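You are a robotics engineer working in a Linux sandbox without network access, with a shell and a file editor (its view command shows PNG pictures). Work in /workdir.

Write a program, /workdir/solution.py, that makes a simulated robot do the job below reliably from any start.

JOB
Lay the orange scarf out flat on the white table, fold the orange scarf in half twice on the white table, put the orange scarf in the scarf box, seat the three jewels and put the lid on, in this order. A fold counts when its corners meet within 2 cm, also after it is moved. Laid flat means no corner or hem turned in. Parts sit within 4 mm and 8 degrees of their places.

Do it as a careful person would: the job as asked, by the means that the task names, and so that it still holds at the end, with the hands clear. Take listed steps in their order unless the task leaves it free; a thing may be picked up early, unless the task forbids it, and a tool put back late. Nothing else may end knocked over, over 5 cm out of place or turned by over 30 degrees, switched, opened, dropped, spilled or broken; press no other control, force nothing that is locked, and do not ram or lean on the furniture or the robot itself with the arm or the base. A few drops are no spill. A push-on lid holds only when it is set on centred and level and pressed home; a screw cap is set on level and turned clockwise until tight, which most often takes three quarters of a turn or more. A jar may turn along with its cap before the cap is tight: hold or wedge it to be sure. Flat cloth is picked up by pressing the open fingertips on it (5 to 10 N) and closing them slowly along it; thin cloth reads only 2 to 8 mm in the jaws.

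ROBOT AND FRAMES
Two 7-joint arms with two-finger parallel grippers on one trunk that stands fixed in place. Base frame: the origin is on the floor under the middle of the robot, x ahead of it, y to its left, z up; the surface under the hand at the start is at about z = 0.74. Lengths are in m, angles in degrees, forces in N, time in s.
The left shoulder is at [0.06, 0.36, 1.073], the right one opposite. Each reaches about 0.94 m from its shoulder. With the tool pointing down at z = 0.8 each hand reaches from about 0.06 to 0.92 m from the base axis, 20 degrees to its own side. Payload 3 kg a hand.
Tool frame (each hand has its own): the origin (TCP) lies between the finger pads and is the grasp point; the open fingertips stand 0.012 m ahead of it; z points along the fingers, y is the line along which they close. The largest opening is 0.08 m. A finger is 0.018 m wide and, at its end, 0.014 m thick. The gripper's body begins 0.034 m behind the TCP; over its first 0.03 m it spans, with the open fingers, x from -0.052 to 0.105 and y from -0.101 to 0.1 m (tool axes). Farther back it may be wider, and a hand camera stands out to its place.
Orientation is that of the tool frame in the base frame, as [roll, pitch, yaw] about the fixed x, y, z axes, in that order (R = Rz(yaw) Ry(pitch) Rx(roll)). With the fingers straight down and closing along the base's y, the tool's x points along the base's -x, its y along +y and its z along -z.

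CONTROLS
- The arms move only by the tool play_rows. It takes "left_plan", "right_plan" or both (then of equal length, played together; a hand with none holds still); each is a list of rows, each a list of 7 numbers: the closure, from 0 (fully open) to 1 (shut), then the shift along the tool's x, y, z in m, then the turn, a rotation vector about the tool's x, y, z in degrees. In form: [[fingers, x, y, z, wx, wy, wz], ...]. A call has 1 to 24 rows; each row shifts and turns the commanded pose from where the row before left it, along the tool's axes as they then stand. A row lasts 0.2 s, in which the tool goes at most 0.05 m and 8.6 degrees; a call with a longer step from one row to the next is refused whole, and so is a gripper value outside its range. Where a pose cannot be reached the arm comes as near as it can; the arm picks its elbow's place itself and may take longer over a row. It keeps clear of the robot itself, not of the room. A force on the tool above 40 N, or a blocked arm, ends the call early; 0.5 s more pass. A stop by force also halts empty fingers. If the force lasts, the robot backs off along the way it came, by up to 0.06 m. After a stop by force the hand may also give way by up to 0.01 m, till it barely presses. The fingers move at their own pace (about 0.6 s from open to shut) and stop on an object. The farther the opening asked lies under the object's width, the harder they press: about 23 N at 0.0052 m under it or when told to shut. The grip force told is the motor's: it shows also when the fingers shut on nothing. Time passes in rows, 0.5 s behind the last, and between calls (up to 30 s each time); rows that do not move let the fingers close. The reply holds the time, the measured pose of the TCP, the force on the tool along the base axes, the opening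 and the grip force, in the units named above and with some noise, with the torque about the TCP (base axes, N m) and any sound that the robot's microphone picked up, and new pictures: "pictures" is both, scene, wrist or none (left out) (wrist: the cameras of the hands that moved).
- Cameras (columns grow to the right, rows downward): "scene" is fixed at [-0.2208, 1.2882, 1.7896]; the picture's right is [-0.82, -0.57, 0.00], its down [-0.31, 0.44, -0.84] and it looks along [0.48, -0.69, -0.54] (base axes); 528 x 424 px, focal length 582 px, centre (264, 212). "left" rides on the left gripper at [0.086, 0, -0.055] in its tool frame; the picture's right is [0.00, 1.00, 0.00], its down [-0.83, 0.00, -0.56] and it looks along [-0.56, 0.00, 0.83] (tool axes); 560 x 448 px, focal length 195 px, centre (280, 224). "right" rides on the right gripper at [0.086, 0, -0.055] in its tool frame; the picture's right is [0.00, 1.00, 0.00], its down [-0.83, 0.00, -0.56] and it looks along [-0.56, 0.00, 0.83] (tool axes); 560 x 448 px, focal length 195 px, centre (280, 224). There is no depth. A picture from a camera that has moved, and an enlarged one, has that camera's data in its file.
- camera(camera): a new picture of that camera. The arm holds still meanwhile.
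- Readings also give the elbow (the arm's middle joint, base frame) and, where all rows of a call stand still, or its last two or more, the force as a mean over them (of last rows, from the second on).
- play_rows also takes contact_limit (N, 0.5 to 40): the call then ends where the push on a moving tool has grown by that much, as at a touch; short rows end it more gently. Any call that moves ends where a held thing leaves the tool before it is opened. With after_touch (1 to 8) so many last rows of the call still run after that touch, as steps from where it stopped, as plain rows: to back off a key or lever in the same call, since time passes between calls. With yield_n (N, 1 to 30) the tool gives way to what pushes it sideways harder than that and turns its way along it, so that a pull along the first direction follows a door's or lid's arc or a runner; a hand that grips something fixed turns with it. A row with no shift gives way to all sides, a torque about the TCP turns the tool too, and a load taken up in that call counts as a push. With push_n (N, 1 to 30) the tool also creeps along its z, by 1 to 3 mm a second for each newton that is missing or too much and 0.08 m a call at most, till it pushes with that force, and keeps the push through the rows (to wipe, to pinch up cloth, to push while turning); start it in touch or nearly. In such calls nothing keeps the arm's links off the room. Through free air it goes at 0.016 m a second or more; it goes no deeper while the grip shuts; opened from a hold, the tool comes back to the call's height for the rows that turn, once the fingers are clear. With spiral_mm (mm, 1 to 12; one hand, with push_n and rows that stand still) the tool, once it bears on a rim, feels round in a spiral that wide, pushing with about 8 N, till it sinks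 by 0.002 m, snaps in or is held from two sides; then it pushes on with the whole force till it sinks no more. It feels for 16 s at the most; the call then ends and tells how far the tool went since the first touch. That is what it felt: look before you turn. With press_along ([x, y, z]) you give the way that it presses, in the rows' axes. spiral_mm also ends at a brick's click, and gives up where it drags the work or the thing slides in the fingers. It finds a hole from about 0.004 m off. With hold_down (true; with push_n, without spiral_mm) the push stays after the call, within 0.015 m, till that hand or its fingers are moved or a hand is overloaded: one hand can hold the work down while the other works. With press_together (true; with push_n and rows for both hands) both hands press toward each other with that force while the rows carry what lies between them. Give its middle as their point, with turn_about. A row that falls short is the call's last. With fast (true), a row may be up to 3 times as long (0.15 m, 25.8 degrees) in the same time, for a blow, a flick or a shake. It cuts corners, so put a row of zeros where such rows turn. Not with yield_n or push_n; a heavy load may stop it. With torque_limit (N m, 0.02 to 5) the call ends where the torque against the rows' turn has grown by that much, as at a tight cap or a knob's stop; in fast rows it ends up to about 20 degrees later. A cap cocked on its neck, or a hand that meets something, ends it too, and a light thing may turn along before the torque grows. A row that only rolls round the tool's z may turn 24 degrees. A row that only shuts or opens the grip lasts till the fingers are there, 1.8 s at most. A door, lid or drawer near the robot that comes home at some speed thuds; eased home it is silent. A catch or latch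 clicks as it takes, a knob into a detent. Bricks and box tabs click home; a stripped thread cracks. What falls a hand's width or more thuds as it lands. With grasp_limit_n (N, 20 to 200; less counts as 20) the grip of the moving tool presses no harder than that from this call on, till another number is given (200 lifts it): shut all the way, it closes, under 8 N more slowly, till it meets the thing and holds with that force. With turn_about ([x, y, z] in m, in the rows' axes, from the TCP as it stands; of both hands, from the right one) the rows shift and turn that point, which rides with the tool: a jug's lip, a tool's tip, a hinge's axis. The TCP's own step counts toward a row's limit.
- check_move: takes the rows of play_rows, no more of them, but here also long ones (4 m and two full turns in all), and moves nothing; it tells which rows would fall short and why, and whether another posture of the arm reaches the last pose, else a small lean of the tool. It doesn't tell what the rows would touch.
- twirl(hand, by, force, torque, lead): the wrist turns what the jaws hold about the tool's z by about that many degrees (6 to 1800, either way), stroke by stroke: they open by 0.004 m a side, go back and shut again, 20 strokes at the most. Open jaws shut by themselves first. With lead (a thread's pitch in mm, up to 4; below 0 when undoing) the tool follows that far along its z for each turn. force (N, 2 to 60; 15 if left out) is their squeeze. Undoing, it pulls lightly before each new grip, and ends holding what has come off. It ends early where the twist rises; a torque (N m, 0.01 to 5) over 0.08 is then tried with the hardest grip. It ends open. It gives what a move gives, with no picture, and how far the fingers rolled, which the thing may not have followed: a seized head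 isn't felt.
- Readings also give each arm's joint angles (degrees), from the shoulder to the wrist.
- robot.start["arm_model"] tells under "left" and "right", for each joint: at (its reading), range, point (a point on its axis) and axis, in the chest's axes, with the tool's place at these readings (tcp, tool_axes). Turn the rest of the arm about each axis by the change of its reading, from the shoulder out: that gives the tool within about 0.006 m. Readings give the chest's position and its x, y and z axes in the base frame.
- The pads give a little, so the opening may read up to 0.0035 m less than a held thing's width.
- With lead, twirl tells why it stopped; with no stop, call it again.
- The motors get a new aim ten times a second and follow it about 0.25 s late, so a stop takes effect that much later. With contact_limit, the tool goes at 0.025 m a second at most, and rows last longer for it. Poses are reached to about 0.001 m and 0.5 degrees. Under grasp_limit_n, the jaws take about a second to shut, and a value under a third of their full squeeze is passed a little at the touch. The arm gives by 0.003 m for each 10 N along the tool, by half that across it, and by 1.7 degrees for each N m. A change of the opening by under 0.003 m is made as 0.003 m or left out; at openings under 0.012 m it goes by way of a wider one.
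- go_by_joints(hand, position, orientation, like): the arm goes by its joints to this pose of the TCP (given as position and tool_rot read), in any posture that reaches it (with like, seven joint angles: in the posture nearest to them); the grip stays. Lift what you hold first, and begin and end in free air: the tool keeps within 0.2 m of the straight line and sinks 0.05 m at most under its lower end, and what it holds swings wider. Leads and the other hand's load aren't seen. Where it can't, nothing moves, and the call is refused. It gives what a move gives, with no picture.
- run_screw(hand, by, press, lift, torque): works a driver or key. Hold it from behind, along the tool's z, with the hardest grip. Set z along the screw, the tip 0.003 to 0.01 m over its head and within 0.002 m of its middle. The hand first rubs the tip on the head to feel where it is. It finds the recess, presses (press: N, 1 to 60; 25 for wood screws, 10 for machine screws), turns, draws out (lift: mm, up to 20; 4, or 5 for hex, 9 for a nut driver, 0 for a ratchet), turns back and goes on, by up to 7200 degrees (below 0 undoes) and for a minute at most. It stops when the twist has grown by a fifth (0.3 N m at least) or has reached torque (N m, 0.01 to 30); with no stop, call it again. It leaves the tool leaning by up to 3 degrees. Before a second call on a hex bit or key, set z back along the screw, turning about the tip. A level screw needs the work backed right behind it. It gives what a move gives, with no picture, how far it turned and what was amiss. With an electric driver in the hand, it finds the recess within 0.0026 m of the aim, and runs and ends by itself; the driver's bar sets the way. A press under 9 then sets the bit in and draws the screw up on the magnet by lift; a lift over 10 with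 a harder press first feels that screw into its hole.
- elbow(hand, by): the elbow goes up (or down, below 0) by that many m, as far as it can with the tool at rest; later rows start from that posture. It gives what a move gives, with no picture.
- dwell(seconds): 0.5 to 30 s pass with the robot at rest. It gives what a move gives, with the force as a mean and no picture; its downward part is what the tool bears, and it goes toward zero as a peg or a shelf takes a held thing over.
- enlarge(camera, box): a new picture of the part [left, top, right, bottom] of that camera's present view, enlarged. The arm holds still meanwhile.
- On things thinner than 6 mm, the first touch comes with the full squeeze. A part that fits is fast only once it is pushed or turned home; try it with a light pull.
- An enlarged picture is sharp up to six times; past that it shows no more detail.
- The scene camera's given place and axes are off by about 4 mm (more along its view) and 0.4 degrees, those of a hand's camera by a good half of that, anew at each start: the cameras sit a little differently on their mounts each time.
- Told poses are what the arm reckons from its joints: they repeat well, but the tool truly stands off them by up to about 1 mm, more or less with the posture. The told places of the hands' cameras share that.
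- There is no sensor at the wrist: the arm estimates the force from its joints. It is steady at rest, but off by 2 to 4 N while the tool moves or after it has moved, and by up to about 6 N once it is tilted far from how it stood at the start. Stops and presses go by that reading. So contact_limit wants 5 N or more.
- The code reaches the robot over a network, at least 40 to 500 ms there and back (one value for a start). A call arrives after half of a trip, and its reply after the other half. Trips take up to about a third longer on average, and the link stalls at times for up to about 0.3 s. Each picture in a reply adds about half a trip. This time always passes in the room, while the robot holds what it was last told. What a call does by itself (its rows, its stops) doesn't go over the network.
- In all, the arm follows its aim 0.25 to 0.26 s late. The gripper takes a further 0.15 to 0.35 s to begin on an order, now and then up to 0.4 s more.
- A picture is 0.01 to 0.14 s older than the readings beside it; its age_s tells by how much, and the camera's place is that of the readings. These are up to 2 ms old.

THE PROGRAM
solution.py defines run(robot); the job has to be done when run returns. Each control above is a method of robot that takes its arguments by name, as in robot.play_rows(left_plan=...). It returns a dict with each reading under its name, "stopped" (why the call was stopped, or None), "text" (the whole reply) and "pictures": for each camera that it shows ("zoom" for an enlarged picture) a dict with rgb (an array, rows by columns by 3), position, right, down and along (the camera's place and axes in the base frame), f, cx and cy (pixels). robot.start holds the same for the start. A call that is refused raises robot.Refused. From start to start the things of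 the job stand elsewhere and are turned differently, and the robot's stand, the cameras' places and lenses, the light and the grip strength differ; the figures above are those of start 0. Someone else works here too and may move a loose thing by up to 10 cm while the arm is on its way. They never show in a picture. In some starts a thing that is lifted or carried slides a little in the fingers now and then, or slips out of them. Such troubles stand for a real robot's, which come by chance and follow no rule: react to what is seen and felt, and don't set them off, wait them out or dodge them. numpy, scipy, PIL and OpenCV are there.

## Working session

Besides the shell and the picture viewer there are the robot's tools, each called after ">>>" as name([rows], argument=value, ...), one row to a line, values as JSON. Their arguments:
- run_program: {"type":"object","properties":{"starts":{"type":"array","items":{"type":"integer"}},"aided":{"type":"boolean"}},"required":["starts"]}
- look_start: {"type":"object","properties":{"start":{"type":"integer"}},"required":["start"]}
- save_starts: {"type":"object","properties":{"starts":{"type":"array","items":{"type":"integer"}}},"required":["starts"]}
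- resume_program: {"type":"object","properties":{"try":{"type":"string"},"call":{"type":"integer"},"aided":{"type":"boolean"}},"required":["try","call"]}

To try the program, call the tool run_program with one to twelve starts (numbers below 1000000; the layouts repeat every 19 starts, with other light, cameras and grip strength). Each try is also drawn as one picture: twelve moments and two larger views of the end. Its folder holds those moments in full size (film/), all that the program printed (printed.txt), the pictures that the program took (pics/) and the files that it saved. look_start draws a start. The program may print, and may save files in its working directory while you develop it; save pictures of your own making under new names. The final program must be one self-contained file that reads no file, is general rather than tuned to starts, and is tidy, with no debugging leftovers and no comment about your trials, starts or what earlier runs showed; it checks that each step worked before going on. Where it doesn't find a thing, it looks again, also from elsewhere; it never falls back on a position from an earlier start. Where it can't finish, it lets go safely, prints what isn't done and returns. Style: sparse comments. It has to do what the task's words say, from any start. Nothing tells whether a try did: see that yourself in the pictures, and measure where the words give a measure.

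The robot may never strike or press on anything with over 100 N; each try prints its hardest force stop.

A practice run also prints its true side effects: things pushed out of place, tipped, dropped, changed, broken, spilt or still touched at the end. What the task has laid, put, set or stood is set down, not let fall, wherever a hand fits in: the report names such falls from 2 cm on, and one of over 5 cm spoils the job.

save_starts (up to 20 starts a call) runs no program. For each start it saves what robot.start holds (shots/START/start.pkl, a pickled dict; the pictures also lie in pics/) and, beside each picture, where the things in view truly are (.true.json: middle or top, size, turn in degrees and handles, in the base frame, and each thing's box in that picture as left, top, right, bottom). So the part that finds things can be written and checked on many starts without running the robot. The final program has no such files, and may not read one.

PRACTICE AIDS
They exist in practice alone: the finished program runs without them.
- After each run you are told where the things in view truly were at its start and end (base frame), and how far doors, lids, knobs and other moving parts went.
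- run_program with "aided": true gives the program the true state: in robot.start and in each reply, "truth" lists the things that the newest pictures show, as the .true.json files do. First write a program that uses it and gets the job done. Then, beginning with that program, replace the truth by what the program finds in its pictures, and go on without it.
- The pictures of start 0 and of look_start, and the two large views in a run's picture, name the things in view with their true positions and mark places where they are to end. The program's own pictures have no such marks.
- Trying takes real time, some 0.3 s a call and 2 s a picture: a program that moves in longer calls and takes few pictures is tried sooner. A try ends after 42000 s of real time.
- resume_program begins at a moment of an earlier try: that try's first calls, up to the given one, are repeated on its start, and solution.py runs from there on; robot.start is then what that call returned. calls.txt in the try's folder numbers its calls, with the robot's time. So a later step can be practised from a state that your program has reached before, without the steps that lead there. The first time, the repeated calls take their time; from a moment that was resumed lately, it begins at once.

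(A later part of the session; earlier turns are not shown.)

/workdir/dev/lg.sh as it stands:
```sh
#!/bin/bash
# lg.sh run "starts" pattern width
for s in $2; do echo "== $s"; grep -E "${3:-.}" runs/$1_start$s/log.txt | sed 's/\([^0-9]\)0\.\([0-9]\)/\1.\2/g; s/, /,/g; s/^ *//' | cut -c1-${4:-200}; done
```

>>> run_program(starts=[57,58,59,60,61,62,63,64,65,66,67,68], aided=true)

```text
start 57: the program ran to its end; ended at 389 s after 155 calls; force stops 0; side effects: gift scarf is still touched; picture: runs/032_start57/film.png
truly, at the start (base frame, m): orange scarf middle [0.652, 0.003, 0.756], its own corners [[0.654, 0.109, 0.741], [0.726, 0.046, 0.741], [0.629, -0.033, 0.773], [0.673, 0.074, 0.767]], 25% lying open; white table top [0.685, 0.04, 0.74], turned 0.0 degrees; scarf box inside top [0.602, 0.358, 0.744], turned -65.0 degrees; scarf box middle [0.614, 0.333, 0.763], turned -155.0 degrees; scarf box lid middle [0.762, -0.361, 0.761], turned 109.0 degrees; scarf ring middle [0.499, -0.017, 0.752], turned -67.0 degrees; round brooch middle [0.484, -0.106, 0.749], turned -86.0 degrees; square brooch middle [0.507, -0.329, 0.749], turned 110.0 degrees
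truly, at the end (base frame, m): orange scarf middle [0.605, -0.053, 1.023], its own corners [[0.615, -0.204, 1.13], [0.62, 0.084, 1.097], [0.591, 0.092, 0.836], [0.619, -0.154, 0.94]], 13% lying open; white table top [0.685, 0.04, 0.74], turned 0.0 degrees; scarf box inside top [0.602, 0.358, 0.744], turned -65.0 degrees; scarf box middle [0.614, 0.333, 0.763], turned -155.0 degrees; scarf box lid middle [0.767, -0.427, 0.761], turned 90.0 degrees; scarf ring middle [0.496, 0.52, 0.752], turned -67.0 degrees; round brooch middle [0.496, 0.609, 0.749], turned -86.0 degrees; square brooch middle [0.507, -0.329, 0.749], turned 110.0 degrees

start 58: the program ran to its end; ended at 398 s after 199 calls; force stops 0; side effects: none; picture: runs/032_start58/film.png
truly, at the start (base frame, m): orange scarf middle [0.543, 0.06, 0.764], its own corners [[0.542, 0.173, 0.741], [0.622, 0.086, 0.741], [0.506, 0.031, 0.765], [0.564, 0.115, 0.782]], 19% lying open; white table top [0.635, 0.09, 0.74], turned 0.0 degrees; scarf box inside top [0.688, 0.38, 0.744], turned -8.0 degrees; scarf box middle [0.716, 0.376, 0.763], turned -98.0 degrees; scarf box lid middle [0.68, -0.291, 0.761], turned -72.0 degrees; scarf ring middle [0.416, 0.143, 0.752], turned 15.0 degrees; round brooch middle [0.462, -0.359, 0.749], turned -123.0 degrees; square brooch middle [0.429, 0.007, 0.749], turned 51.0 degrees
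truly, at the end (base frame, m): orange scarf middle [0.525, 0.026, 0.741], its own corners [[0.353, 0.211, 0.731], [0.357, -0.139, 0.729], [0.694, -0.138, 0.759], [0.703, 0.186, 0.741]], 96% lying open; white table top [0.635, 0.09, 0.74], turned 0.0 degrees; scarf box inside top [0.688, 0.38, 0.744], turned -8.0 degrees; scarf box middle [0.716, 0.376, 0.763], turned -98.0 degrees; scarf box lid middle [0.687, -0.33, 0.761], turned -90.0 degrees; scarf ring middle [0.446, 0.479, 0.752], turned 20.0 degrees; round brooch middle [0.462, -0.359, 0.749], turned -123.0 degrees; square brooch middle [0.447, 0.389, 0.749], turned 54.0 degrees

start 59: the program ran to its end; ended at 367 s after 159 calls; force stops 2, the hardest at 40 N; side effects: gift scarf is still touched; picture: runs/032_start59/film.png
truly, at the start (base frame, m): orange scarf middle [0.553, 0.088, 0.762], its own corners [[0.536, 0.191, 0.741], [0.618, 0.127, 0.741], [0.529, 0.06, 0.761], [0.563, 0.158, 0.783]], 20% lying open; white table top [0.635, 0.09, 0.74], turned 0.0 degrees; scarf box inside top [0.71, 0.357, 0.744], turned 139.0 degrees; scarf box middle [0.689, 0.376, 0.763], turned 49.0 degrees; scarf box lid middle [0.732, -0.268, 0.761], turned 92.0 degrees; scarf ring middle [0.54, -0.116, 0.752], turned -127.0 degrees; round brooch middle [0.49, -0.31, 0.749], turned -172.0 degrees; square brooch middle [0.463, -0.427, 0.749], turned 36.0 degrees
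truly, at the end (base frame, m): orange scarf middle [0.47, -0.032, 0.745], its own corners [[0.425, 0.195, 0.741], [0.547, -0.015, 0.741], [0.423, -0.235, 0.779], [0.619, -0.016, 0.741]], 43% lying open; white table top [0.635, 0.09, 0.74], turned 0.0 degrees; scarf box inside top [0.71, 0.357, 0.744], turned 139.0 degrees; scarf box middle [0.689, 0.376, 0.763], turned 49.0 degrees; scarf box lid middle [0.715, -0.36, 0.761], turned 92.0 degrees; scarf ring middle [0.445, 0.479, 0.752], turned -127.0 degrees; round brooch middle [0.49, -0.31, 0.749], turned -172.0 degrees; square brooch middle [0.463, -0.427, 0.749], turned 36.0 degrees

start 60: the program ran to its end; ended at 475 s after 203 calls; force stops 1, the hardest at 40 N; side effects: gift scarf is still touched; picture: runs/032_start60/film.png
truly, at the start (base frame, m): orange scarf middle [0.571, 0.078, 0.762], its own corners [[0.575, 0.215, 0.741], [0.647, 0.096, 0.741], [0.532, 0.054, 0.784], [0.6, 0.14, 0.762]], 20% lying open; white table top [0.635, 0.04, 0.74], turned 0.0 degrees; scarf box inside top [0.702, 0.424, 0.744], turned -102.0 degrees; scarf box middle [0.696, 0.397, 0.763], turned 168.0 degrees; scarf box lid middle [0.733, -0.389, 0.761], turned 85.0 degrees; scarf ring middle [0.629, -0.106, 0.752], turned -32.0 degrees; round brooch middle [0.599, -0.174, 0.749], turned -112.0 degrees; square brooch middle [0.44, -0.221, 0.749], turned -44.0 degrees
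truly, at the end (base frame, m): orange scarf middle [0.562, 0.004, 0.993], its own corners [[0.583, 0.173, 1.108], [0.581, -0.144, 1.122], [0.557, -0.165, 0.827], [0.583, 0.183, 0.834]], 14% lying open; white table top [0.635, 0.04, 0.74], turned 0.0 degrees; scarf box inside top [0.702, 0.424, 0.744], turned -102.0 degrees; scarf box middle [0.696, 0.397, 0.763], turned 168.0 degrees; scarf box lid middle [0.733, -0.389, 0.761], turned 85.0 degrees; scarf ring middle [0.45, 0.497, 0.752], turned -32.0 degrees; round brooch middle [0.45, 0.587, 0.749], turned -108.0 degrees; square brooch middle [0.449, 0.408, 0.749], turned -45.0 degrees

start 61: the program ran to its end; ended at 515 s after 275 calls; force stops 0; side effects: none; picture: runs/032_start61/film.png
truly, at the start (base frame, m): orange scarf middle [0.623, -0.068, 0.763], its own corners [[0.599, 0.03, 0.741], [0.697, -0.021, 0.741], [0.637, -0.115, 0.763], [0.63, -0.011, 0.787]], 21% lying open; white table top [0.635, -0.06, 0.74], turned 0.0 degrees; scarf box inside top [0.694, 0.276, 0.744], turned 84.0 degrees; scarf box middle [0.697, 0.304, 0.763], turned -6.0 degrees; scarf box lid middle [0.673, -0.494, 0.761], turned -119.0 degrees; scarf ring middle [0.643, -0.179, 0.752], turned -106.0 degrees; round brooch middle [0.414, -0.364, 0.749], turned -45.0 degrees; square brooch middle [0.525, -0.24, 0.749], turned -16.0 degrees
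truly, at the end (base frame, m): orange scarf middle [0.521, -0.065, 0.74], its own corners [[0.694, 0.089, 0.741], [0.695, -0.238, 0.75], [0.358, -0.239, 0.725], [0.354, 0.113, 0.726]], 94% lying open; white table top [0.635, -0.06, 0.74], turned 0.0 degrees; scarf box inside top [0.694, 0.276, 0.744], turned 84.0 degrees; scarf box middle [0.697, 0.304, 0.763], turned -6.0 degrees; scarf box lid middle [0.673, -0.494, 0.761], turned -119.0 degrees; scarf ring middle [0.449, -0.451, 0.752], turned -106.0 degrees; round brooch middle [0.414, -0.364, 0.749], turned -45.0 degrees; square brooch middle [0.45, 0.404, 0.749], turned -16.0 degrees

start 62: the program ran to its end; ended at 453 s after 187 calls; force stops 0; side effects: gift scarf is still touched; picture: runs/032_start62/film.png
truly, at the start (base frame, m): orange scarf middle [0.629, -0.106, 0.763], its own corners [[0.613, 0.015, 0.741], [0.693, -0.059, 0.746], [0.597, -0.141, 0.752], [0.646, -0.048, 0.783]], 21% lying open; white table top [0.685, -0.01, 0.74], turned 0.0 degrees; scarf box inside top [0.725, 0.383, 0.744], turned -68.0 degrees; scarf box middle [0.736, 0.357, 0.763], turned -158.0 degrees; scarf box lid middle [0.683, -0.386, 0.761], turned -25.0 degrees; scarf ring middle [0.479, -0.114, 0.752], turned 82.0 degrees; round brooch middle [0.454, -0.557, 0.749], turned -5.0 degrees; square brooch middle [0.468, -0.266, 0.749], turned 56.0 degrees
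truly, at the end (base frame, m): orange scarf middle [0.715, 0.121, 0.754], its own corners [[0.517, 0.051, 0.741], [0.791, 0.002, 0.756], [0.82, 0.274, 0.857], [0.715, 0.116, 0.74]], 40% lying open; white table top [0.685, -0.01, 0.74], turned 0.0 degrees; scarf box inside top [0.725, 0.383, 0.744], turned -68.0 degrees; scarf box middle [0.736, 0.357, 0.763], turned -158.0 degrees; scarf box lid middle [0.691, -0.402, 0.761], turned 91.0 degrees; scarf ring middle [0.497, 0.453, 0.752], turned 80.0 degrees; round brooch middle [0.454, -0.557, 0.749], turned -5.0 degrees; leaflet middle [1.049, -0.044, 0.923], turned -90.0 degrees

start 63: the program ran to its end; ended at 440 s after 219 calls; force stops 3, the hardest at 40 N; side effects: none; picture: runs/032_start63/film.png
truly, at the start (base frame, m): orange scarf middle [0.591, 0.027, 0.761], its own corners [[0.593, 0.132, 0.742], [0.668, 0.067, 0.741], [0.482, -0.017, 0.741], [0.601, 0.079, 0.789]], 21% lying open; white table top [0.635, 0.04, 0.74], turned 0.0 degrees; scarf box inside top [0.626, 0.367, 0.744], turned 91.0 degrees; scarf box middle [0.626, 0.395, 0.763], turned 1.0 degrees; scarf box lid middle [0.66, -0.38, 0.761], turned -145.0 degrees; scarf ring middle [0.507, 0.072, 0.752], turned -174.0 degrees; round brooch middle [0.579, -0.145, 0.749], turned 126.0 degrees; square brooch middle [0.471, -0.164, 0.749], turned -178.0 degrees
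truly, at the end (base frame, m): orange scarf middle [0.521, 0.006, 0.741], its own corners [[0.348, 0.189, 0.738], [0.653, 0.166, 0.741], [0.694, -0.171, 0.743], [0.367, -0.141, 0.756]], 93% lying open; white table top [0.635, 0.04, 0.74], turned 0.0 degrees; scarf box inside top [0.626, 0.367, 0.744], turned 91.0 degrees; scarf box middle [0.626, 0.395, 0.763], turned 1.0 degrees; scarf box lid middle [0.66, -0.38, 0.761], turned -145.0 degrees; scarf ring middle [0.443, 0.489, 0.752], turned -174.0 degrees; round brooch middle [0.517, -0.219, 0.749], turned 125.0 degrees; square brooch middle [0.443, 0.578, 0.749], turned 180.0 degrees

start 64: the program ran to its end; ended at 410 s after 181 calls; force stops 1, the hardest at 40 N; side effects: gift scarf is still touched; picture: runs/032_start64/film.png
truly, at the start (base frame, m): orange scarf middle [0.616, 0.0, 0.763], its own corners [[0.624, 0.125, 0.741], [0.702, 0.049, 0.741], [0.566, -0.035, 0.75], [0.618, 0.042, 0.793]], 20% lying open; white table top [0.685, 0.04, 0.74], turned 0.0 degrees; scarf box inside top [0.66, 0.328, 0.744], turned 23.0 degrees; scarf box middle [0.686, 0.339, 0.763], turned -67.0 degrees; scarf box lid middle [0.763, -0.255, 0.761], turned 80.0 degrees; scarf ring middle [0.782, 0.023, 0.752], turned -125.0 degrees; round brooch middle [0.515, -0.177, 0.749], turned -75.0 degrees; square brooch middle [0.475, -0.343, 0.749], turned -76.0 degrees
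truly, at the end (base frame, m): orange scarf middle [0.62, -0.043, 0.741], its own corners [[0.448, -0.214, 0.742], [0.788, -0.215, 0.764], [0.797, 0.131, 0.741], [0.441, 0.135, 0.741]], 98% lying open; white table top [0.685, 0.04, 0.74], turned 0.0 degrees; scarf box inside top [0.66, 0.328, 0.744], turned 23.0 degrees; scarf box middle [0.686, 0.339, 0.763], turned -67.0 degrees; scarf box lid middle [0.769, -0.396, 0.761], turned 91.0 degrees; scarf ring middle [0.498, 0.458, 0.752], turned -125.0 degrees; round brooch middle [0.498, 0.547, 0.749], turned -74.0 degrees; square brooch middle [0.475, -0.343, 0.749], turned -76.0 degrees

start 65: the program ran to its end; ended at 313 s after 187 calls; force stops 0; side effects: none; picture: runs/032_start65/film.png
truly, at the start (base frame, m): orange scarf middle [0.64, 0.104, 0.762], its own corners [[0.628, 0.217, 0.741], [0.707, 0.137, 0.741], [0.609, 0.08, 0.776], [0.607, 0.17, 0.79]], 21% lying open; white table top [0.685, 0.14, 0.74], turned 0.0 degrees; scarf box inside top [0.708, 0.476, 0.744], turned -74.0 degrees; scarf box middle [0.716, 0.449, 0.763], turned -164.0 degrees; scarf box lid middle [0.675, -0.205, 0.761], turned -90.0 degrees; scarf ring middle [0.482, -0.028, 0.752], turned -168.0 degrees; round brooch middle [0.582, -0.357, 0.749], turned -178.0 degrees; square brooch middle [0.463, -0.232, 0.749], turned -35.0 degrees
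truly, at the end (base frame, m): orange scarf middle [0.575, 0.062, 0.741], its own corners [[0.745, -0.106, 0.753], [0.752, 0.228, 0.741], [0.403, 0.245, 0.733], [0.405, -0.107, 0.73]], 97% lying open; white table top [0.685, 0.14, 0.74], turned 0.0 degrees; scarf box inside top [0.708, 0.476, 0.744], turned -74.0 degrees; scarf box middle [0.716, 0.449, 0.763], turned -164.0 degrees; scarf box lid middle [0.77, -0.269, 0.761], turned -90.0 degrees; scarf ring middle [0.501, 0.54, 0.752], turned -168.0 degrees; round brooch middle [0.582, -0.357, 0.749], turned -178.0 degrees; square brooch middle [0.463, -0.232, 0.749], turned -35.0 degrees

start 66: the program ran to its end; ended at 453 s after 312 calls; force stops 0; side effects: none; picture: runs/032_start66/film.png
truly, at the start (base frame, m): orange scarf middle [0.586, 0.075, 0.762], its own corners [[0.602, 0.199, 0.741], [0.679, 0.111, 0.741], [0.544, 0.047, 0.765], [0.608, 0.141, 0.78]], 19% lying open; scarf box inside top [0.599, 0.387, 0.744], turned 5.0 degrees; scarf box middle [0.626, 0.389, 0.763], turned -85.0 degrees; scarf box lid middle [0.661, -0.293, 0.761], turned 94.0 degrees; scarf ring middle [0.509, 0.12, 0.752], turned -118.0 degrees; round brooch middle [0.478, -0.457, 0.749], turned -90.0 degrees; square brooch middle [0.647, 0.023, 0.749], turned 83.0 degrees
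truly, at the end (base frame, m): orange scarf middle [0.523, 0.043, 0.741], its own corners [[0.354, 0.227, 0.734], [0.642, 0.207, 0.741], [0.697, -0.129, 0.741], [0.347, -0.119, 0.741]], 92% lying open; white table top [0.635, 0.09, 0.74], turned 0.0 degrees; scarf box inside top [0.599, 0.387, 0.744], turned 5.0 degrees; scarf box middle [0.626, 0.389, 0.763], turned -85.0 degrees; scarf box lid middle [0.661, -0.293, 0.761], turned 94.0 degrees; scarf ring middle [0.448, 0.555, 0.752], turned -127.0 degrees; round brooch middle [0.478, -0.457, 0.749], turned -90.0 degrees; square brooch middle [0.448, -0.284, 0.749], turned 83.0 degrees

start 67: the program ran to its end; ended at 279 s after 172 calls; force stops 0; side effects: none; picture: runs/032_start67/film.png
truly, at the start (base frame, m): orange scarf middle [0.601, -0.034, 0.759], its own corners [[0.602, 0.106, 0.741], [0.679, 0.024, 0.741], [0.535, -0.069, 0.743], [0.608, 0.03, 0.794]], 21% lying open; white table top [0.635, 0.04, 0.74], turned 0.0 degrees; scarf box inside top [0.737, 0.391, 0.744], turned 117.0 degrees; scarf box middle [0.725, 0.416, 0.763], turned 27.0 degrees; scarf box lid middle [0.684, -0.374, 0.761], turned -30.0 degrees; scarf ring middle [0.432, -0.225, 0.752], turned 99.0 degrees; round brooch middle [0.475, -0.143, 0.749], turned 83.0 degrees; square brooch middle [0.445, -0.373, 0.749], turned -102.0 degrees
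truly, at the end (base frame, m): orange scarf middle [0.518, 0.015, 0.741], its own corners [[0.691, -0.128, 0.767], [0.634, 0.171, 0.744], [0.354, 0.197, 0.728], [0.365, -0.147, 0.725]], 86% lying open; white table top [0.635, 0.04, 0.74], turned 0.0 degrees; scarf box inside top [0.737, 0.391, 0.744], turned 117.0 degrees; scarf box middle [0.725, 0.416, 0.763], turned 27.0 degrees; scarf box lid middle [0.684, -0.374, 0.761], turned -30.0 degrees; scarf ring middle [0.432, -0.225, 0.752], turned 99.0 degrees; round brooch middle [0.448, 0.516, 0.749], turned 83.0 degrees; square brooch middle [0.445, -0.373, 0.749], turned -102.0 degrees

start 68: the program ran to its end; ended at 372 s after 214 calls; force stops 0; side effects: none; picture: runs/032_start68/film.png
truly, at the start (base frame, m): orange scarf middle [0.616, 0.0, 0.763], its own corners [[0.624, 0.125, 0.741], [0.702, 0.049, 0.741], [0.566, -0.035, 0.75], [0.618, 0.042, 0.793]], 20% lying open; white table top [0.685, 0.04, 0.74], turned 0.0 degrees; scarf box inside top [0.755, 0.299, 0.744], turned 159.0 degrees; scarf box middle [0.729, 0.309, 0.763], turned 69.0 degrees; scarf box lid middle [0.637, -0.392, 0.761], turned 172.0 degrees; scarf ring middle [0.507, -0.147, 0.752], turned -154.0 degrees; round brooch middle [0.461, -0.45, 0.749], turned -79.0 degrees; square brooch middle [0.46, -0.202, 0.749], turned 79.0 degrees
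truly, at the end (base frame, m): orange scarf middle [0.598, -0.089, 0.743], its own corners [[0.76, -0.225, 0.743], [0.775, 0.066, 0.741], [0.446, 0.087, 0.741], [0.428, -0.183, 0.747]], 81% lying open; white table top [0.685, 0.04, 0.74], turned 0.0 degrees; scarf box inside top [0.755, 0.299, 0.744], turned 159.0 degrees; scarf box middle [0.729, 0.309, 0.763], turned 69.0 degrees; scarf box lid middle [0.663, -0.429, 0.761], turned -90.0 degrees; scarf ring middle [0.496, 0.409, 0.752], turned -160.0 degrees; round brooch middle [0.461, -0.45, 0.749], turned -79.0 degrees; square brooch middle [0.498, 0.319, 0.749], turned 80.0 degrees
```

```bash
cd /workdir; dev/lg.sh 032 "57 58 59 60 61 62 63 64 65 66 67 68" "watch|TROUBLE|slid|scooped|taut|CAP|CRASH|TEXT" 230 | sed 's/ T \[\[.*\]\] / /' | cut -c1-170
```

```text
== 57
89|3 watch .255 sides [260,151,266,103] miss [14,25,22,19] -6 .25 d [47,65,95,115,129,147]
180|26 taut .3021 .3474 .3474 {'left': .0032,'right': .0016}
266|49 taut .25 .295 .2511 {'left': .0024,'right': .0016}
290|52 watch .327 sides [458,228,216,182] miss [11,116,2,26] 33 .3 d [138,145,164,175,282,321]
362|67 taut .3629 .4173 .4149 {'left': .0028,'right': .002}
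389|76 CAP
== 58
77|3    TEXT ['stopped in row 4 (left hand): the held thing left the tool; the commanded pose is now the measured one']
77|3 TROUBLE stopped in row 4 (left hand): the held thing left the tool; the commanded pose is now the measured one ['run','fold_and_pack','clear_with_left','move','take_
119|5 watch .219 sides [258,130,226,109] miss [11,26,34,10] -15 .19 d [74,76,103,118,130,148]
213|25 taut .3593 .4132 .413 {'left': .0024,'right': .0024}
255|36 taut .25 .295 .291 {'left': .002,'right': .0024}
274|39 watch .907 sides [363,325,314,341] miss [11,14,0,7] -2 .87 d [286,305,343,352,444,461]
285|41 slid .342 .96 d [324,338,350,351,474,488]
288|41    TEXT ["stopped in row 8 (left hand): the arm was blocked (arm near the robot's body); the commanded pose is now the measured one"]
288|41 TROUBLE stopped in row 8 (left hand): the arm was blocked (arm near the robot's body); the commanded pose is now the measured one ['run','fold_and_pack','lay_flat'
299|41    TEXT ['right hand out of reach,approached as far as the arm can: row 3 (row 3: joint 1,4 at its end (1 is at the shoulder); short by .016 m and 3.0 degrees)']
301|41    TEXT ['right hand out of reach,approached as far as the arm can: row 1 (row 1: joint 1,4 at its end (1 is at the shoulder); short by .02 m and 4.0 degrees)']
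302|41    TEXT ['right hand out of reach,approached as far as the arm can: row 1 (row 1: joint 1,4 at its end (1 is at the shoulder); short by .021 m and 4.0 degrees)']
304|41    TEXT ['left hand out of reach,approached as far as the arm can: row 4 (row 4: joint 6,7 at its end (1 is at the shoulder); short by .008 m and 2.0 degrees)']
304|41 TROUBLE a hand did not reach its pose ['run','prepare','survey','play'] {'left': [.387,.323,.988,-52.1,.0,27.2],'right': [.393,-.248,.979,57.724,.348,-30.4]} {'lef
309|42    TEXT ['left hand out of reach,approached as far as the arm can: row 1 (row 1: joint 6,7 at its end (1 is at the shoulder); short by .017 m and 4.0 degrees)']
310|42    TEXT ['left hand out of reach,approached as far as the arm can: row 1 (row 1: joint 6,7 at its end (1 is at the shoulder); short by .018 m and 4.0 degrees)']
312|42    TEXT ['left hand out of reach,approached as far as the arm can: row 1 (row 1: joint 6,7 at its end (1 is at the shoulder); short by .019 m and 4.0 degrees)']
313|42    TEXT ['left hand out of reach,approached as far as the arm can: row 2 (row 2: joint 6,7 at its end (1 is at the shoulder); short by .031 m and 6.0 degrees)']
313|42 TROUBLE a hand did not reach its pose ['run','prepare','survey','play'] {'left': [.385,.353,.988,-47.125,1.107,25.396],'right': [.396,-.342,1.027,37.165,.106,-19.4
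317|42    TEXT ['left hand out of reach,approached as far as the arm can: row 1 (row 1: joint 6,7 at its end (1 is at the shoulder); short by .023 m and 5.0 degrees)']
318|42    TEXT ['left hand out of reach,approached as far as the arm can: row 1 (row 1: joint 6,7 at its end (1 is at the shoulder); short by .023 m and 5.0 degrees)']
319|42    TEXT ['left hand out of reach,approached as far as the arm can: row 1 (row 1: joint 6,7 at its end (1 is at the shoulder); short by .023 m and 5.0 degrees)']
322|42    TEXT ['left hand out of reach,approached as far as the arm can: row 2 (row 2: joint 6,7 at its end (1 is at the shoulder); short by .032 m and 5.0 degrees)']
322|42 TROUBLE a hand did not reach its pose ['run','prepare','survey','play'] {'left': [.386,.37,.989,-43.952,2.304,24.283],'right': [.408,-.425,1.052,23.378,.102,-12.3]
326|42    TEXT ['left hand out of reach,approached as far as the arm can: row 1 (row 1: joint 6,7 at its end (1 is at the shoulder); short by .022 m and 5.0 degrees)']
327|42    TEXT ['left hand out of reach,approached as far as the arm can: row 1 (row 1: joint 6,7 at its end (1 is at the shoulder); short by .022 m and 5.0 degrees)']
328|42    TEXT ['left hand out of reach,approached as far as the arm can: row 1 (row 1: joint 5,6,7 at its end (1 is at the shoulder); short by .024 m and 5.0 degrees)']
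329|42    TEXT ['left hand out of reach,approached as far as the arm can: row 2 (row 2: joint 6,7 at its end (1 is at the shoulder); short by .03 m and 6.0 degrees)']
329|42 TROUBLE a hand did not reach its pose ['run','prepare','survey','play'] {'left': [.385,.385,.989,-41.37,2.835,23.474],'right': [.41,-.469,1.067,13.974,.202,-7.5]} 
333|43    TEXT ['left hand out of reach,approached as far as the arm can: row 1 (row 1: joint 5,6,7 at its end (1 is at the shoulder); short by .023 m and 5.0 degrees)']
334|43    TEXT ['left hand out of reach,approached as far as the arm can: row 1 (row 1: joint 5,6,7 at its end (1 is at the shoulder); short by .023 m and 5.0 degrees)']
335|43    TEXT ['left hand out of reach,approached as far as the arm can: row 1 (row 1: joint 5,6,7 at its end (1 is at the shoulder); short by .022 m and 5.0 degrees)']
337|43    TEXT ['left hand out of reach,approached as far as the arm can: row 2 (row 2: joint 5,6,7 at its end (1 is at the shoulder); short by .036 m and 6.0 degrees)']
337|43 TROUBLE a hand did not reach its pose ['run','prepare','survey','play'] {'left': [.383,.399,.989,-38.81,3.357,22.565],'right': [.407,-.49,1.085,8.1,.0,-4.3]} {'lef
341|43    TEXT ['left hand out of reach,approached as far as the arm can: row 1 (row 1: joint 5,6,7 at its end (1 is at the shoulder); short by .022 m and 5.0 degrees)']
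342|43    TEXT ['left hand out of reach,approached as far as the arm can: row 1 (row 1: joint 5,6,7 at its end (1 is at the shoulder); short by .021 m and 5.0 degrees)']
343|43    TEXT ['left hand out of reach,approached as far as the arm can: row 1 (row 1: joint 5,6,7 at its end (1 is at the shoulder); short by .021 m and 5.0 degrees)']
344|43    TEXT ['left hand out of reach,approached as far as the arm can: row 2 (row 2: joint 5,6,7 at its end (1 is at the shoulder); short by .036 m and 5.0 degrees)']
344|43 TROUBLE a hand did not reach its pose ['run','prepare','survey','play'] {'left': [.382,.414,.989,-36.334,4.202,21.847],'right': [.415,-.519,1.09,5.109,-.2,-2.5]} {
348|43    TEXT ['left hand out of reach,approached as far as the arm can: row 1 (row 1: joint 5,6,7 at its end (1 is at the shoulder); short by .022 m and 5.0 degrees)']
349|43    TEXT ['left hand out of reach,approached as far as the arm can: row 1 (row 1: joint 5,6,7 at its end (1 is at the shoulder); short by .024 m and 6.0 degrees)']
350|43    TEXT ['left hand out of reach,approached as far as the arm can: row 1 (row 1: joint 5,6,7 at its end (1 is at the shoulder); short by .024 m and 6.0 degrees)']
352|43    TEXT ['left hand out of reach,approached as far as the arm can: row 2 (row 2: joint 5,6,7 at its end (1 is at the shoulder); short by .035 m and 6.0 degrees)']
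352|43 TROUBLE a hand did not reach its pose ['run','prepare','survey','play'] {'left': [.382,.425,.99,-34.122,4.709,20.836],'right': [.416,-.527,1.09,2.398,.1,-1.4]} {'l
356|43    TEXT ['left hand out of reach,approached as far as the arm can: row 1 (row 1: joint 5,6,7 at its end (1 is at the shoulder); short by .023 m and 5.0 degrees)']
357|43    TEXT ['left hand out of reach,approached as far as the arm can: row 1 (row 1: joint 5,6,7 at its end (1 is at the shoulder); short by .023 m and 5.0 degrees)']
358|43    TEXT ['left hand out of reach,approached as far as the arm can: row 1 (row 1: joint 5,6,7 at its end (1 is at the shoulder); short by .023 m and 5.0 degrees)']
359|43    TEXT ['left hand out of reach,approached as far as the arm can: row 2 (row 2: joint 5,6,7 at its end (1 is at the shoulder); short by .043 m and 6.0 degrees)']
359|43 TROUBLE a hand did not reach its pose ['run','prepare','survey','play'] {'left': [.381,.434,.99,-32.481,5.226,20.322],'right': [.41,-.523,1.1,1.298,.1,-.9]} {'left
363|44    TEXT ['left hand out of reach,approached as far as the arm can: row 1 (row 1: joint 5,6,7 at its end (1 is at the shoulder); short by .022 m and 5.0 degrees)']
364|44    TEXT ['left hand out of reach,approached as far as the arm can: row 1 (row 1: joint 5,6,7 at its end (1 is at the shoulder); short by .022 m and 5.0 degrees)']
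365|44    TEXT ['left hand out of reach,approached as far as the arm can: row 1 (row 1: joint 5,6,7 at its end (1 is at the shoulder); short by .022 m and 5.0 degrees)']
366|44    TEXT ['left hand out of reach,approached as far as the arm can: row 2 (row 2: joint 5,6,7 at its end (1 is at the shoulder); short by .04 m and 5.0 degrees)']
366|44 TROUBLE a hand did not reach its pose ['run','prepare','survey','play'] {'left': [.382,.445,.989,-30.249,5.741,19.808],'right': [.419,-.54,1.099,.803,-.4,-.5]} {'l
370|44    TEXT ['left hand out of reach,approached as far as the arm can: row 1 (row 1: joint 5,6,7 at its end (1 is at the shoulder); short by .021 m and 5.0 degrees)']
372|44    TEXT ['left hand out of reach,approached as far as the arm can: row 1 (row 1: joint 5,6,7 at its end (1 is at the shoulder); short by .024 m and 6.0 degrees)']
373|44    TEXT ['left hand out of reach,approached as far as the arm can: row 1 (row 1: joint 5,6,7 at its end (1 is at the shoulder); short by .024 m and 6.0 degrees)']
374|44    TEXT ['left hand out of reach,approached as far as the arm can: row 2 (row 2: joint 5,6,7 at its end (1 is at the shoulder); short by .042 m and 6.0 degrees)']
374|44 TROUBLE a hand did not reach its pose ['run','prepare','survey','play'] {'left': [.38,.455,.989,-28.538,6.249,19.194],'right': [.419,-.536,1.096,.4,.0,-.2]} {'left
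378|44    TEXT ['left hand out of reach,approached as far as the arm can: row 1 (row 1: joint 5,6,7 at its end (1 is at the shoulder); short by .023 m and 6.0 degrees)']
379|44    TEXT ['left hand out of reach,approached as far as the arm can: row 1 (row 1: joint 5,6,7 at its end (1 is at the shoulder); short by .023 m and 5.0 degrees)']
380|44    TEXT ['left hand out of reach,approached as far as the arm can: row 1 (row 1: joint 5,6,7 at its end (1 is at the shoulder); short by .023 m and 6.0 degrees)']
382|44    TEXT ['left hand out of reach,approached as far as the arm can: row 2 (row 2: joint 5,6,7 at its end (1 is at the shoulder); short by .045 m and 5.0 degrees)']
382|44 TROUBLE a hand did not reach its pose ['run','prepare','survey','play'] {'left': [.379,.464,.989,-26.827,6.757,18.678],'right': [.41,-.531,1.101,.0,.0,-.1]} {'left
387|45    TEXT ['left hand out of reach,approached as far as the arm can: row 1 (row 1: joint 5,6,7 at its end (1 is at the shoulder); short by .022 m and 5.0 degrees)']
388|45    TEXT ['left hand out of reach,approached as far as the arm can: row 1 (row 1: joint 5,6,7 at its end (1 is at the shoulder); short by .023 m and 5.0 degrees)']
390|45    TEXT ['left hand out of reach,approached as far as the arm can: row 1 (row 1: joint 5,6,7 at its end (1 is at the shoulder); short by .023 m and 5.0 degrees)']
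391|45    TEXT ['left hand out of reach,approached as far as the arm can: row 2 (row 2: joint 5,6,7 at its end (1 is at the shoulder); short by .041 m and 5.0 degrees)']
391|45 TROUBLE a hand did not reach its pose ['run','prepare','survey','play'] {'left': [.378,.47,.989,-25.805,7.175,18.564],'right': [.416,-.547,1.097,-.1,-.1,-.2]} {'le
395|45    TEXT ['left hand out of reach,approached as far as the arm can: row 1 (row 1: joint 5,6,7 at its end (1 is at the shoulder); short by .023 m and 5.0 degrees)']
396|45    TEXT ['left hand out of reach,approached as far as the arm can: row 1 (row 1: joint 5,6,7 at its end (1 is at the shoulder); short by .022 m and 5.0 degrees)']
397|45    TEXT ['left hand out of reach,approached as far as the arm can: row 1 (row 1: joint 5,6,7 at its end (1 is at the shoulder); short by .022 m and 5.0 degrees)']
398|45    TEXT ['left hand out of reach,approached as far as the arm can: row 1 (row 1: joint 5,6,7 at its end (1 is at the shoulder); short by .022 m and 5.0 degrees)']
== 59
58|3 watch .245 sides [208,161,263,92] miss [12,19,42,18] -1 .2 d [59,75,104,106,113,132]
67|3    TEXT ['stopped in row 6 (left hand): the force on the tool passed its limit at 40 N (the readings are from after the stop); the commanded pose is now the measured
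152|23 taut .3839 .4415 .439 {'left': .0027,'right': .0019}
183|32 taut .25 .295 .2938 {'left': .0021,'right': .0019}
201|36 watch .537 sides [537,230,204,229] miss [18,45,2,1] 38 .53 d [26,311,312,314,338,476]
209|37    TEXT ['stopped in row 9 (left hand): the force on the tool passed its limit at 40 N (the readings are from after the stop); the commanded pose is now the measur
263|52 taut .3802 .4372 .4358 {'left': .0023,'right': .0021}
295|60 taut .25 .295 .2943 {'left': .0034,'right': .0021}
312|62 watch .457 sides [480,193,186,220] miss [27,9,1,2] 38 .46 d [55,255,306,310,319,403]
358|73 taut .3807 .4378 .4368 {'left': .0032,'right': .0021}
367|75 CAP
== 60
115|5 watch .21 sides [244,140,231,87] miss [0,8,21,26] -15 .2 d [67,81,111,129,139,172]
122|6    TEXT ['stopped in row 2 (left hand): the force on the tool passed its limit at 40 N (the readings are from after the stop); the commanded pose is now the measure
167|17 taut .3791 .436 .4349 {'left': .0022,'right': .002}
197|24 taut .25 .295 .2941 {'left': .002,'right': .002}
214|27 watch .931 sides [352,332,345,308] miss [8,7,3,0] -6 .89 d [288,335,347,350,440,491]
224|29 slid .3479 .91 d [298,338,346,346,446,491]
233|30 scooped {'left': .0016,'right': .0016} .93 d [304,338,338,344,444,490]
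252|35    TEXT ['right hand out of reach,approached as far as the arm can: row 3 (row 3: joint 4 at its end (1 is at the shoulder); short by .006 m and 1.0 degrees)']
252|35 TROUBLE a hand did not reach its pose ['run','fold_and_pack','lay_flat','watch','park','play'] {'left': [.348,.159,.87,-90.069,-.122,34.7],'right': [.35,-.209,.917
257|35    TEXT ["right hand out of reach,approached as far as the arm can: row 1 (row 1: the arm would meet the robot's body; short by .024 m and 5.0 degrees)"]
259|35    TEXT ['left hand out of reach,approached as far as the arm can: row 1 (row 1: joint 4 at its end (1 is at the shoulder); short by .006 m and 1.0 degrees)',"righ
259|35    TEXT ["left hand out of reach,approached as far as the arm can: row 1 (row 1: the arm would meet the robot's body; short by .029 m and 6.0 degrees)","right hand
270|35 watch 1.022 sides [349,358,352,350] miss [3,3,6,2] 0 .97 d [346,350,351,352,490,499]
298|40 watch .464 sides [356,164,359,152] miss [0,0,0,3] 0 .49 d [5,7,346,349,351,354]
317|42 scooped {'left': .0797,'right': .0025} .5 d [6,9,346,349,352,355]
343|49    TEXT ['left hand out of reach,approached as far as the arm can: row 11 (row 11: joint 1 at its end (1 is at the shoulder); short by .022 m and .0 degrees)']
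< truncated lines 112-610 >
... TEXT ['left hand out of reach,approached as far as the arm can: row 1 (row 1: joint 5,6,7 at its end (1 is at the shoulder); short by .027 m and 6.0 degrees)']
266|33    TEXT ['left hand out of reach,approached as far as the arm can: row 1 (row 1: joint 5,6,7 at its end (1 is at the shoulder); short by .027 m and 5.0 degrees)']
267|33    TEXT ['left hand out of reach,approached as far as the arm can: row 1 (row 1: joint 5,6,7 at its end (1 is at the shoulder); short by .027 m and 5.0 degrees)']
268|33    TEXT ['left hand out of reach,approached as far as the arm can: row 2 (row 2: joint 5,6,7 at its end (1 is at the shoulder); short by .045 m and 6.0 degrees)']
268|33 TROUBLE a hand did not reach its pose ['run','prepare','survey','play'] {'left': [.372,.451,.969,-29.327,6.275,13.522],'right': [.417,-.541,1.094,.099,-.3,.1]} {'l
271|33    TEXT ['left hand out of reach,approached as far as the arm can: row 1 (row 1: joint 5,6,7 at its end (1 is at the shoulder); short by .026 m and 5.0 degrees)']
272|33    TEXT ['left hand out of reach,approached as far as the arm can: row 1 (row 1: joint 5,6,7 at its end (1 is at the shoulder); short by .026 m and 5.0 degrees)']
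273|33    TEXT ['left hand out of reach,approached as far as the arm can: row 1 (row 1: joint 5,6,7 at its end (1 is at the shoulder); short by .026 m and 5.0 degrees)']
274|33    TEXT ['left hand out of reach,approached as far as the arm can: row 2 (row 2: joint 5,6,7 at its end (1 is at the shoulder); short by .047 m and 5.0 degrees)']
274|33 TROUBLE a hand did not reach its pose ['run','prepare','survey','play'] {'left': [.372,.456,.969,-27.883,6.794,13.707],'right': [.408,-.532,1.101,.0,.0,.0]} {'left
277|34    TEXT ['left hand out of reach,approached as far as the arm can: row 1 (row 1: joint 5,6,7 at its end (1 is at the shoulder); short by .026 m and 5.0 degrees)']
278|34    TEXT ['left hand out of reach,approached as far as the arm can: row 1 (row 1: joint 5,6,7 at its end (1 is at the shoulder); short by .025 m and 5.0 degrees)']
278|34    TEXT ['left hand out of reach,approached as far as the arm can: row 1 (row 1: joint 5,6,7 at its end (1 is at the shoulder); short by .03 m and 6.0 degrees)']
279|34    TEXT ['left hand out of reach,approached as far as the arm can: row 1 (row 1: joint 5,6,7 at its end (1 is at the shoulder); short by .03 m and 6.0 degrees)']
== 68
82|3 watch .212 sides [294,104,181,124] miss [3,10,9,9] -29 .2 d [98,99,102,108,160,170]
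160|23 taut .3298 .3793 .3782 {'left': .0022,'right': .002}
191|32 taut .25 .295 .2951 {'left': .0022,'right': .002}
213|36 watch .78 sides [305,303,299,326] miss [7,7,0,3] -5 .75 d [261,276,298,309,347,454]
222|37 slid .301 .77 d [257,284,314,331,370,462]
225|37    TEXT ['right hand out of reach,approached as far as the arm can: row 6 (row 6: joint 6 at its end (1 is at the shoulder); short by .009 m and 7.0 degrees)']
225|37 TROUBLE a hand did not reach its pose ['run','fold_and_pack','lay_flat','lay_again','grip_overhang','play'] {'left': [.398,.069,.838,-90.1,.0,44.9],'right': [.408,
231|38    TEXT ["left hand out of reach,approached as far as the arm can: row 4 (row 4: the arm would meet the robot's body; short by .028 m and 5.0 degrees)"]
232|38    TEXT ["left hand out of reach,approached as far as the arm can: row 1 (row 1: the arm would meet the robot's body; short by .032 m and 6.0 degrees)"]
233|38    TEXT ["left hand out of reach,approached as far as the arm can: row 1 (row 1: the arm would meet the robot's body; short by .032 m and 6.0 degrees)"]
254|39 watch .744 sides [291,297,313,295] miss [0,0,0,0] 0 .77 d [257,284,314,331,370,462]
262|40 slid .302 .72 d [257,267,314,323,364,451]
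272|42 scooped {'left': .0022,'right': .0031} .72 d [263,267,315,320,378,441]
292|47    TEXT ['right hand out of reach,approached as far as the arm can: row 9 (row 9: joint 5,6 at its end (1 is at the shoulder); short by .024 m and 5.0 degrees)']
292|47 TROUBLE a hand did not reach its pose ['run','fold_and_pack','lay_flat','watch','park','play'] {'left': [.398,.073,.87,-89.9,.0,34.8],'right': [.38,-.391,.97,47.16
297|48    TEXT ['right hand out of reach,approached as far as the arm can: row 1 (row 1: joint 5,6 at its end (1 is at the shoulder); short by .008 m and 2.0 degrees)']
298|48    TEXT ['right hand out of reach,approached as far as the arm can: row 1 (row 1: joint 5,6 at its end (1 is at the shoulder); short by .011 m and 3.0 degrees)']
299|48    TEXT ['right hand out of reach,approached as far as the arm can: row 1 (row 1: joint 5,6 at its end (1 is at the shoulder); short by .012 m and 3.0 degrees)']
300|48    TEXT ['right hand out of reach,approached as far as the arm can: row 2 (row 2: joint 5,6 at its end (1 is at the shoulder); short by .02 m and 4.0 degrees)']
300|48 TROUBLE a hand did not reach its pose ['run','prepare','survey','play'] {'left': [.401,.189,.947,-67.301,.223,26.3],'right': [.378,-.406,.971,44.108,.946,-17.998]}
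303|48    TEXT ['right hand out of reach,approached as far as the arm can: row 1 (row 1: joint 5,6 at its end (1 is at the shoulder); short by .015 m and 3.0 degrees)']
304|48    TEXT ['right hand out of reach,approached as far as the arm can: row 1 (row 1: joint 5,6 at its end (1 is at the shoulder); short by .016 m and 4.0 degrees)']
305|48    TEXT ['right hand out of reach,approached as far as the arm can: row 1 (row 1: joint 5,6 at its end (1 is at the shoulder); short by .017 m and 4.0 degrees)']
306|48    TEXT ['right hand out of reach,approached as far as the arm can: row 2 (row 2: joint 5,6 at its end (1 is at the shoulder); short by .035 m and 5.0 degrees)']
306|48 TROUBLE a hand did not reach its pose ['run','prepare','survey','play'] {'left': [.404,.296,1.004,-44.631,-.105,17.4],'right': [.378,-.416,.972,41.426,1.889,-17.69
309|48    TEXT ['right hand out of reach,approached as far as the arm can: row 1 (row 1: joint 5,6 at its end (1 is at the shoulder); short by .022 m and 5.0 degrees)']
310|48    TEXT ['right hand out of reach,approached as far as the arm can: row 1 (row 1: joint 5,6 at its end (1 is at the shoulder); short by .022 m and 5.0 degrees)']
310|48    TEXT ['right hand out of reach,approached as far as the arm can: row 1 (row 1: joint 5,6 at its end (1 is at the shoulder); short by .025 m and 6.0 degrees)']
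311|48    TEXT ['right hand out of reach,approached as far as the arm can: row 2 (row 2: joint 5,6 at its end (1 is at the shoulder); short by .042 m and 6.0 degrees)']
311|48 TROUBLE a hand did not reach its pose ['run','prepare','survey','play'] {'left': [.416,.411,1.046,-25.2,.0,10.0],'right': [.379,-.427,.972,38.917,2.62,-17.383]} {'
315|48    TEXT ['right hand out of reach,approached as far as the arm can: row 1 (row 1: joint 5,6 at its end (1 is at the shoulder); short by .024 m and 6.0 degrees)']
315|48    TEXT ['right hand out of reach,approached as far as the arm can: row 1 (row 1: joint 5,6 at its end (1 is at the shoulder); short by .024 m and 6.0 degrees)']
316|48    TEXT ['right hand out of reach,approached as far as the arm can: row 1 (row 1: joint 5,6 at its end (1 is at the shoulder); short by .023 m and 5.0 degrees)']
317|48    TEXT ['right hand out of reach,approached as far as the arm can: row 2 (row 2: joint 5,6 at its end (1 is at the shoulder); short by .037 m and 6.0 degrees)']
317|48 TROUBLE a hand did not reach its pose ['run','prepare','survey','play'] {'left': [.416,.469,1.066,-13.6,.0,5.4],'right': [.379,-.436,.973,36.666,3.142,-17.276]} {'
320|48    TEXT ['right hand out of reach,approached as far as the arm can: row 1 (row 1: joint 5,6 at its end (1 is at the shoulder); short by .023 m and 5.0 degrees)']
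321|49    TEXT ['right hand out of reach,approached as far as the arm can: row 1 (row 1: joint 5,6 at its end (1 is at the shoulder); short by .023 m and 5.0 degrees)']
322|49    TEXT ['right hand out of reach,approached as far as the arm can: row 1 (row 1: joint 5,6 at its end (1 is at the shoulder); short by .022 m and 5.0 degrees)']
323|49    TEXT ['right hand out of reach,approached as far as the arm can: row 2 (row 2: joint 5,6 at its end (1 is at the shoulder); short by .046 m and 6.0 degrees)']
323|49 TROUBLE a hand did not reach its pose ['run','prepare','survey','play'] {'left': [.41,.491,1.087,-7.29,.2,3.0],'right': [.378,-.445,.974,34.661,3.555,-16.969]} {'l
326|49    TEXT ['right hand out of reach,approached as far as the arm can: row 1 (row 1: joint 5,6 at its end (1 is at the shoulder); short by .022 m and 5.0 degrees)']
327|49    TEXT ['right hand out of reach,approached as far as the arm can: row 1 (row 1: joint 5,6 at its end (1 is at the shoulder); short by .022 m and 5.0 degrees)']
328|49    TEXT ['right hand out of reach,approached as far as the arm can: row 1 (row 1: joint 5,6 at its end (1 is at the shoulder); short by .026 m and 6.0 degrees)']
329|49    TEXT ['right hand out of reach,approached as far as the arm can: row 2 (row 2: joint 5,6 at its end (1 is at the shoulder); short by .042 m and 5.0 degrees)']
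329|49 TROUBLE a hand did not reach its pose ['run','prepare','survey','play'] {'left': [.417,.524,1.091,-3.909,-.3,1.7],'right': [.378,-.453,.974,32.549,4.382,-16.554]} 
332|49    TEXT ['right hand out of reach,approached as far as the arm can: row 1 (row 1: joint 5,6 at its end (1 is at the shoulder); short by .026 m and 6.0 degrees)']
332|49    TEXT ['right hand out of reach,approached as far as the arm can: row 1 (row 1: joint 5,6 at its end (1 is at the shoulder); short by .025 m and 6.0 degrees)']
333|49    TEXT ['right hand out of reach,approached as far as the arm can: row 1 (row 1: joint 5,6 at its end (1 is at the shoulder); short by .025 m and 6.0 degrees)']
334|49    TEXT ['right hand out of reach,approached as far as the arm can: row 2 (row 2: joint 5,6 at its end (1 is at the shoulder); short by .044 m and 6.0 degrees)']
334|49 TROUBLE a hand did not reach its pose ['run','prepare','survey','play'] {'left': [.418,.53,1.091,-2.101,-.1,.7],'right': [.378,-.46,.975,31.02,4.486,-16.552]} {'le
338|49    TEXT ['right hand out of reach,approached as far as the arm can: row 1 (row 1: joint 5,6 at its end (1 is at the shoulder); short by .025 m and 6.0 degrees)']
338|49    TEXT ['right hand out of reach,approached as far as the arm can: row 1 (row 1: joint 5,6 at its end (1 is at the shoulder); short by .025 m and 6.0 degrees)']
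339|49    TEXT ['right hand out of reach,approached as far as the arm can: row 1 (row 1: joint 5,6 at its end (1 is at the shoulder); short by .024 m and 6.0 degrees)']
341|49    TEXT ['right hand out of reach,approached as far as the arm can: row 2 (row 2: joint 5,6 at its end (1 is at the shoulder); short by .046 m and 5.0 degrees)']
341|49 TROUBLE a hand did not reach its pose ['run','prepare','survey','play'] {'left': [.408,.527,1.098,-1.001,-.1,.4],'right': [.378,-.465,.975,29.498,5.0,-16.241]} {'l
345|49    TEXT ['right hand out of reach,approached as far as the arm can: row 1 (row 1: joint 5,6 at its end (1 is at the shoulder); short by .024 m and 5.0 degrees)']
346|49    TEXT ['right hand out of reach,approached as far as the arm can: row 1 (row 1: joint 5,6 at its end (1 is at the shoulder); short by .024 m and 5.0 degrees)']
346|50    TEXT ['right hand out of reach,approached as far as the arm can: row 1 (row 1: joint 5,6 at its end (1 is at the shoulder); short by .024 m and 5.0 degrees)']
348|50    TEXT ['right hand out of reach,approached as far as the arm can: row 2 (row 2: joint 5,6,7 at its end (1 is at the shoulder); short by .042 m and 5.0 degrees)']
348|50 TROUBLE a hand did not reach its pose ['run','prepare','survey','play'] {'left': [.416,.545,1.096,-.6,.1,-.0],'right': [.378,-.471,.976,27.943,5.523,-16.328]} {'le
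352|50    TEXT ['right hand out of reach,approached as far as the arm can: row 1 (row 1: joint 5,6,7 at its end (1 is at the shoulder); short by .022 m and 5.0 degrees)']
352|50    TEXT ['right hand out of reach,approached as far as the arm can: row 1 (row 1: joint 5,6,7 at its end (1 is at the shoulder); short by .023 m and 5.0 degrees)']
353|50    TEXT ['right hand out of reach,approached as far as the arm can: row 1 (row 1: joint 5,6,7 at its end (1 is at the shoulder); short by .023 m and 5.0 degrees)']
354|50    TEXT ['right hand out of reach,approached as far as the arm can: row 2 (row 2: joint 5,6,7 at its end (1 is at the shoulder); short by .045 m and 5.0 degrees)']
354|50 TROUBLE a hand did not reach its pose ['run','prepare','survey','play'] {'left': [.417,.539,1.094,-.1,.0,.2],'right': [.378,-.477,.976,26.251,6.029,-15.816]} {'lef
358|50    TEXT ['right hand out of reach,approached as far as the arm can: row 1 (row 1: joint 5,6,7 at its end (1 is at the shoulder); short by .023 m and 5.0 degrees)']
359|50    TEXT ['right hand out of reach,approached as far as the arm can: row 1 (row 1: joint 5,6,7 at its end (1 is at the shoulder); short by .023 m and 5.0 degrees)']
360|50    TEXT ['right hand out of reach,approached as far as the arm can: row 1 (row 1: joint 5,6,7 at its end (1 is at the shoulder); short by .023 m and 5.0 degrees)']
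361|50    TEXT ['right hand out of reach,approached as far as the arm can: row 2 (row 2: joint 5,6,7 at its end (1 is at the shoulder); short by .047 m and 5.0 degrees)']
361|50 TROUBLE a hand did not reach its pose ['run','prepare','survey','play'] {'left': [.408,.532,1.1,-.1,.1,.2],'right': [.377,-.48,.977,25.626,6.448,-15.904]} {'left':
364|50    TEXT ['right hand out of reach,approached as far as the arm can: row 1 (row 1: joint 5,6,7 at its end (1 is at the shoulder); short by .023 m and 5.0 degrees)']
365|50    TEXT ['right hand out of reach,approached as far as the arm can: row 1 (row 1: joint 5,6,7 at its end (1 is at the shoulder); short by .022 m and 5.0 degrees)']
366|50    TEXT ['right hand out of reach,approached as far as the arm can: row 1 (row 1: joint 5,6,7 at its end (1 is at the shoulder); short by .022 m and 5.0 degrees)']
366|50    TEXT ['right hand out of reach,approached as far as the arm can: row 2 (row 2: joint 5,6,7 at its end (1 is at the shoulder); short by .042 m and 4.0 degrees)']
366|50 TROUBLE a hand did not reach its pose ['run','prepare','survey','play'] {'left': [.416,.548,1.096,-.1,.0,.1],'right': [.378,-.484,.978,24.638,6.445,-15.805]} {'lef
370|50    TEXT ['right hand out of reach,approached as far as the arm can: row 1 (row 1: joint 5,6,7 at its end (1 is at the shoulder); short by .026 m and 6.0 degrees)']
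370|50    TEXT ['right hand out of reach,approached as far as the arm can: row 1 (row 1: joint 5,6,7 at its end (1 is at the shoulder); short by .025 m and 6.0 degrees)']
371|51    TEXT ['right hand out of reach,approached as far as the arm can: row 1 (row 1: joint 5,6,7 at its end (1 is at the shoulder); short by .025 m and 6.0 degrees)']
372|51    TEXT ['right hand out of reach,approached as far as the arm can: row 1 (row 1: joint 5,6,7 at its end (1 is at the shoulder); short by .025 m and 6.0 degrees)']
```

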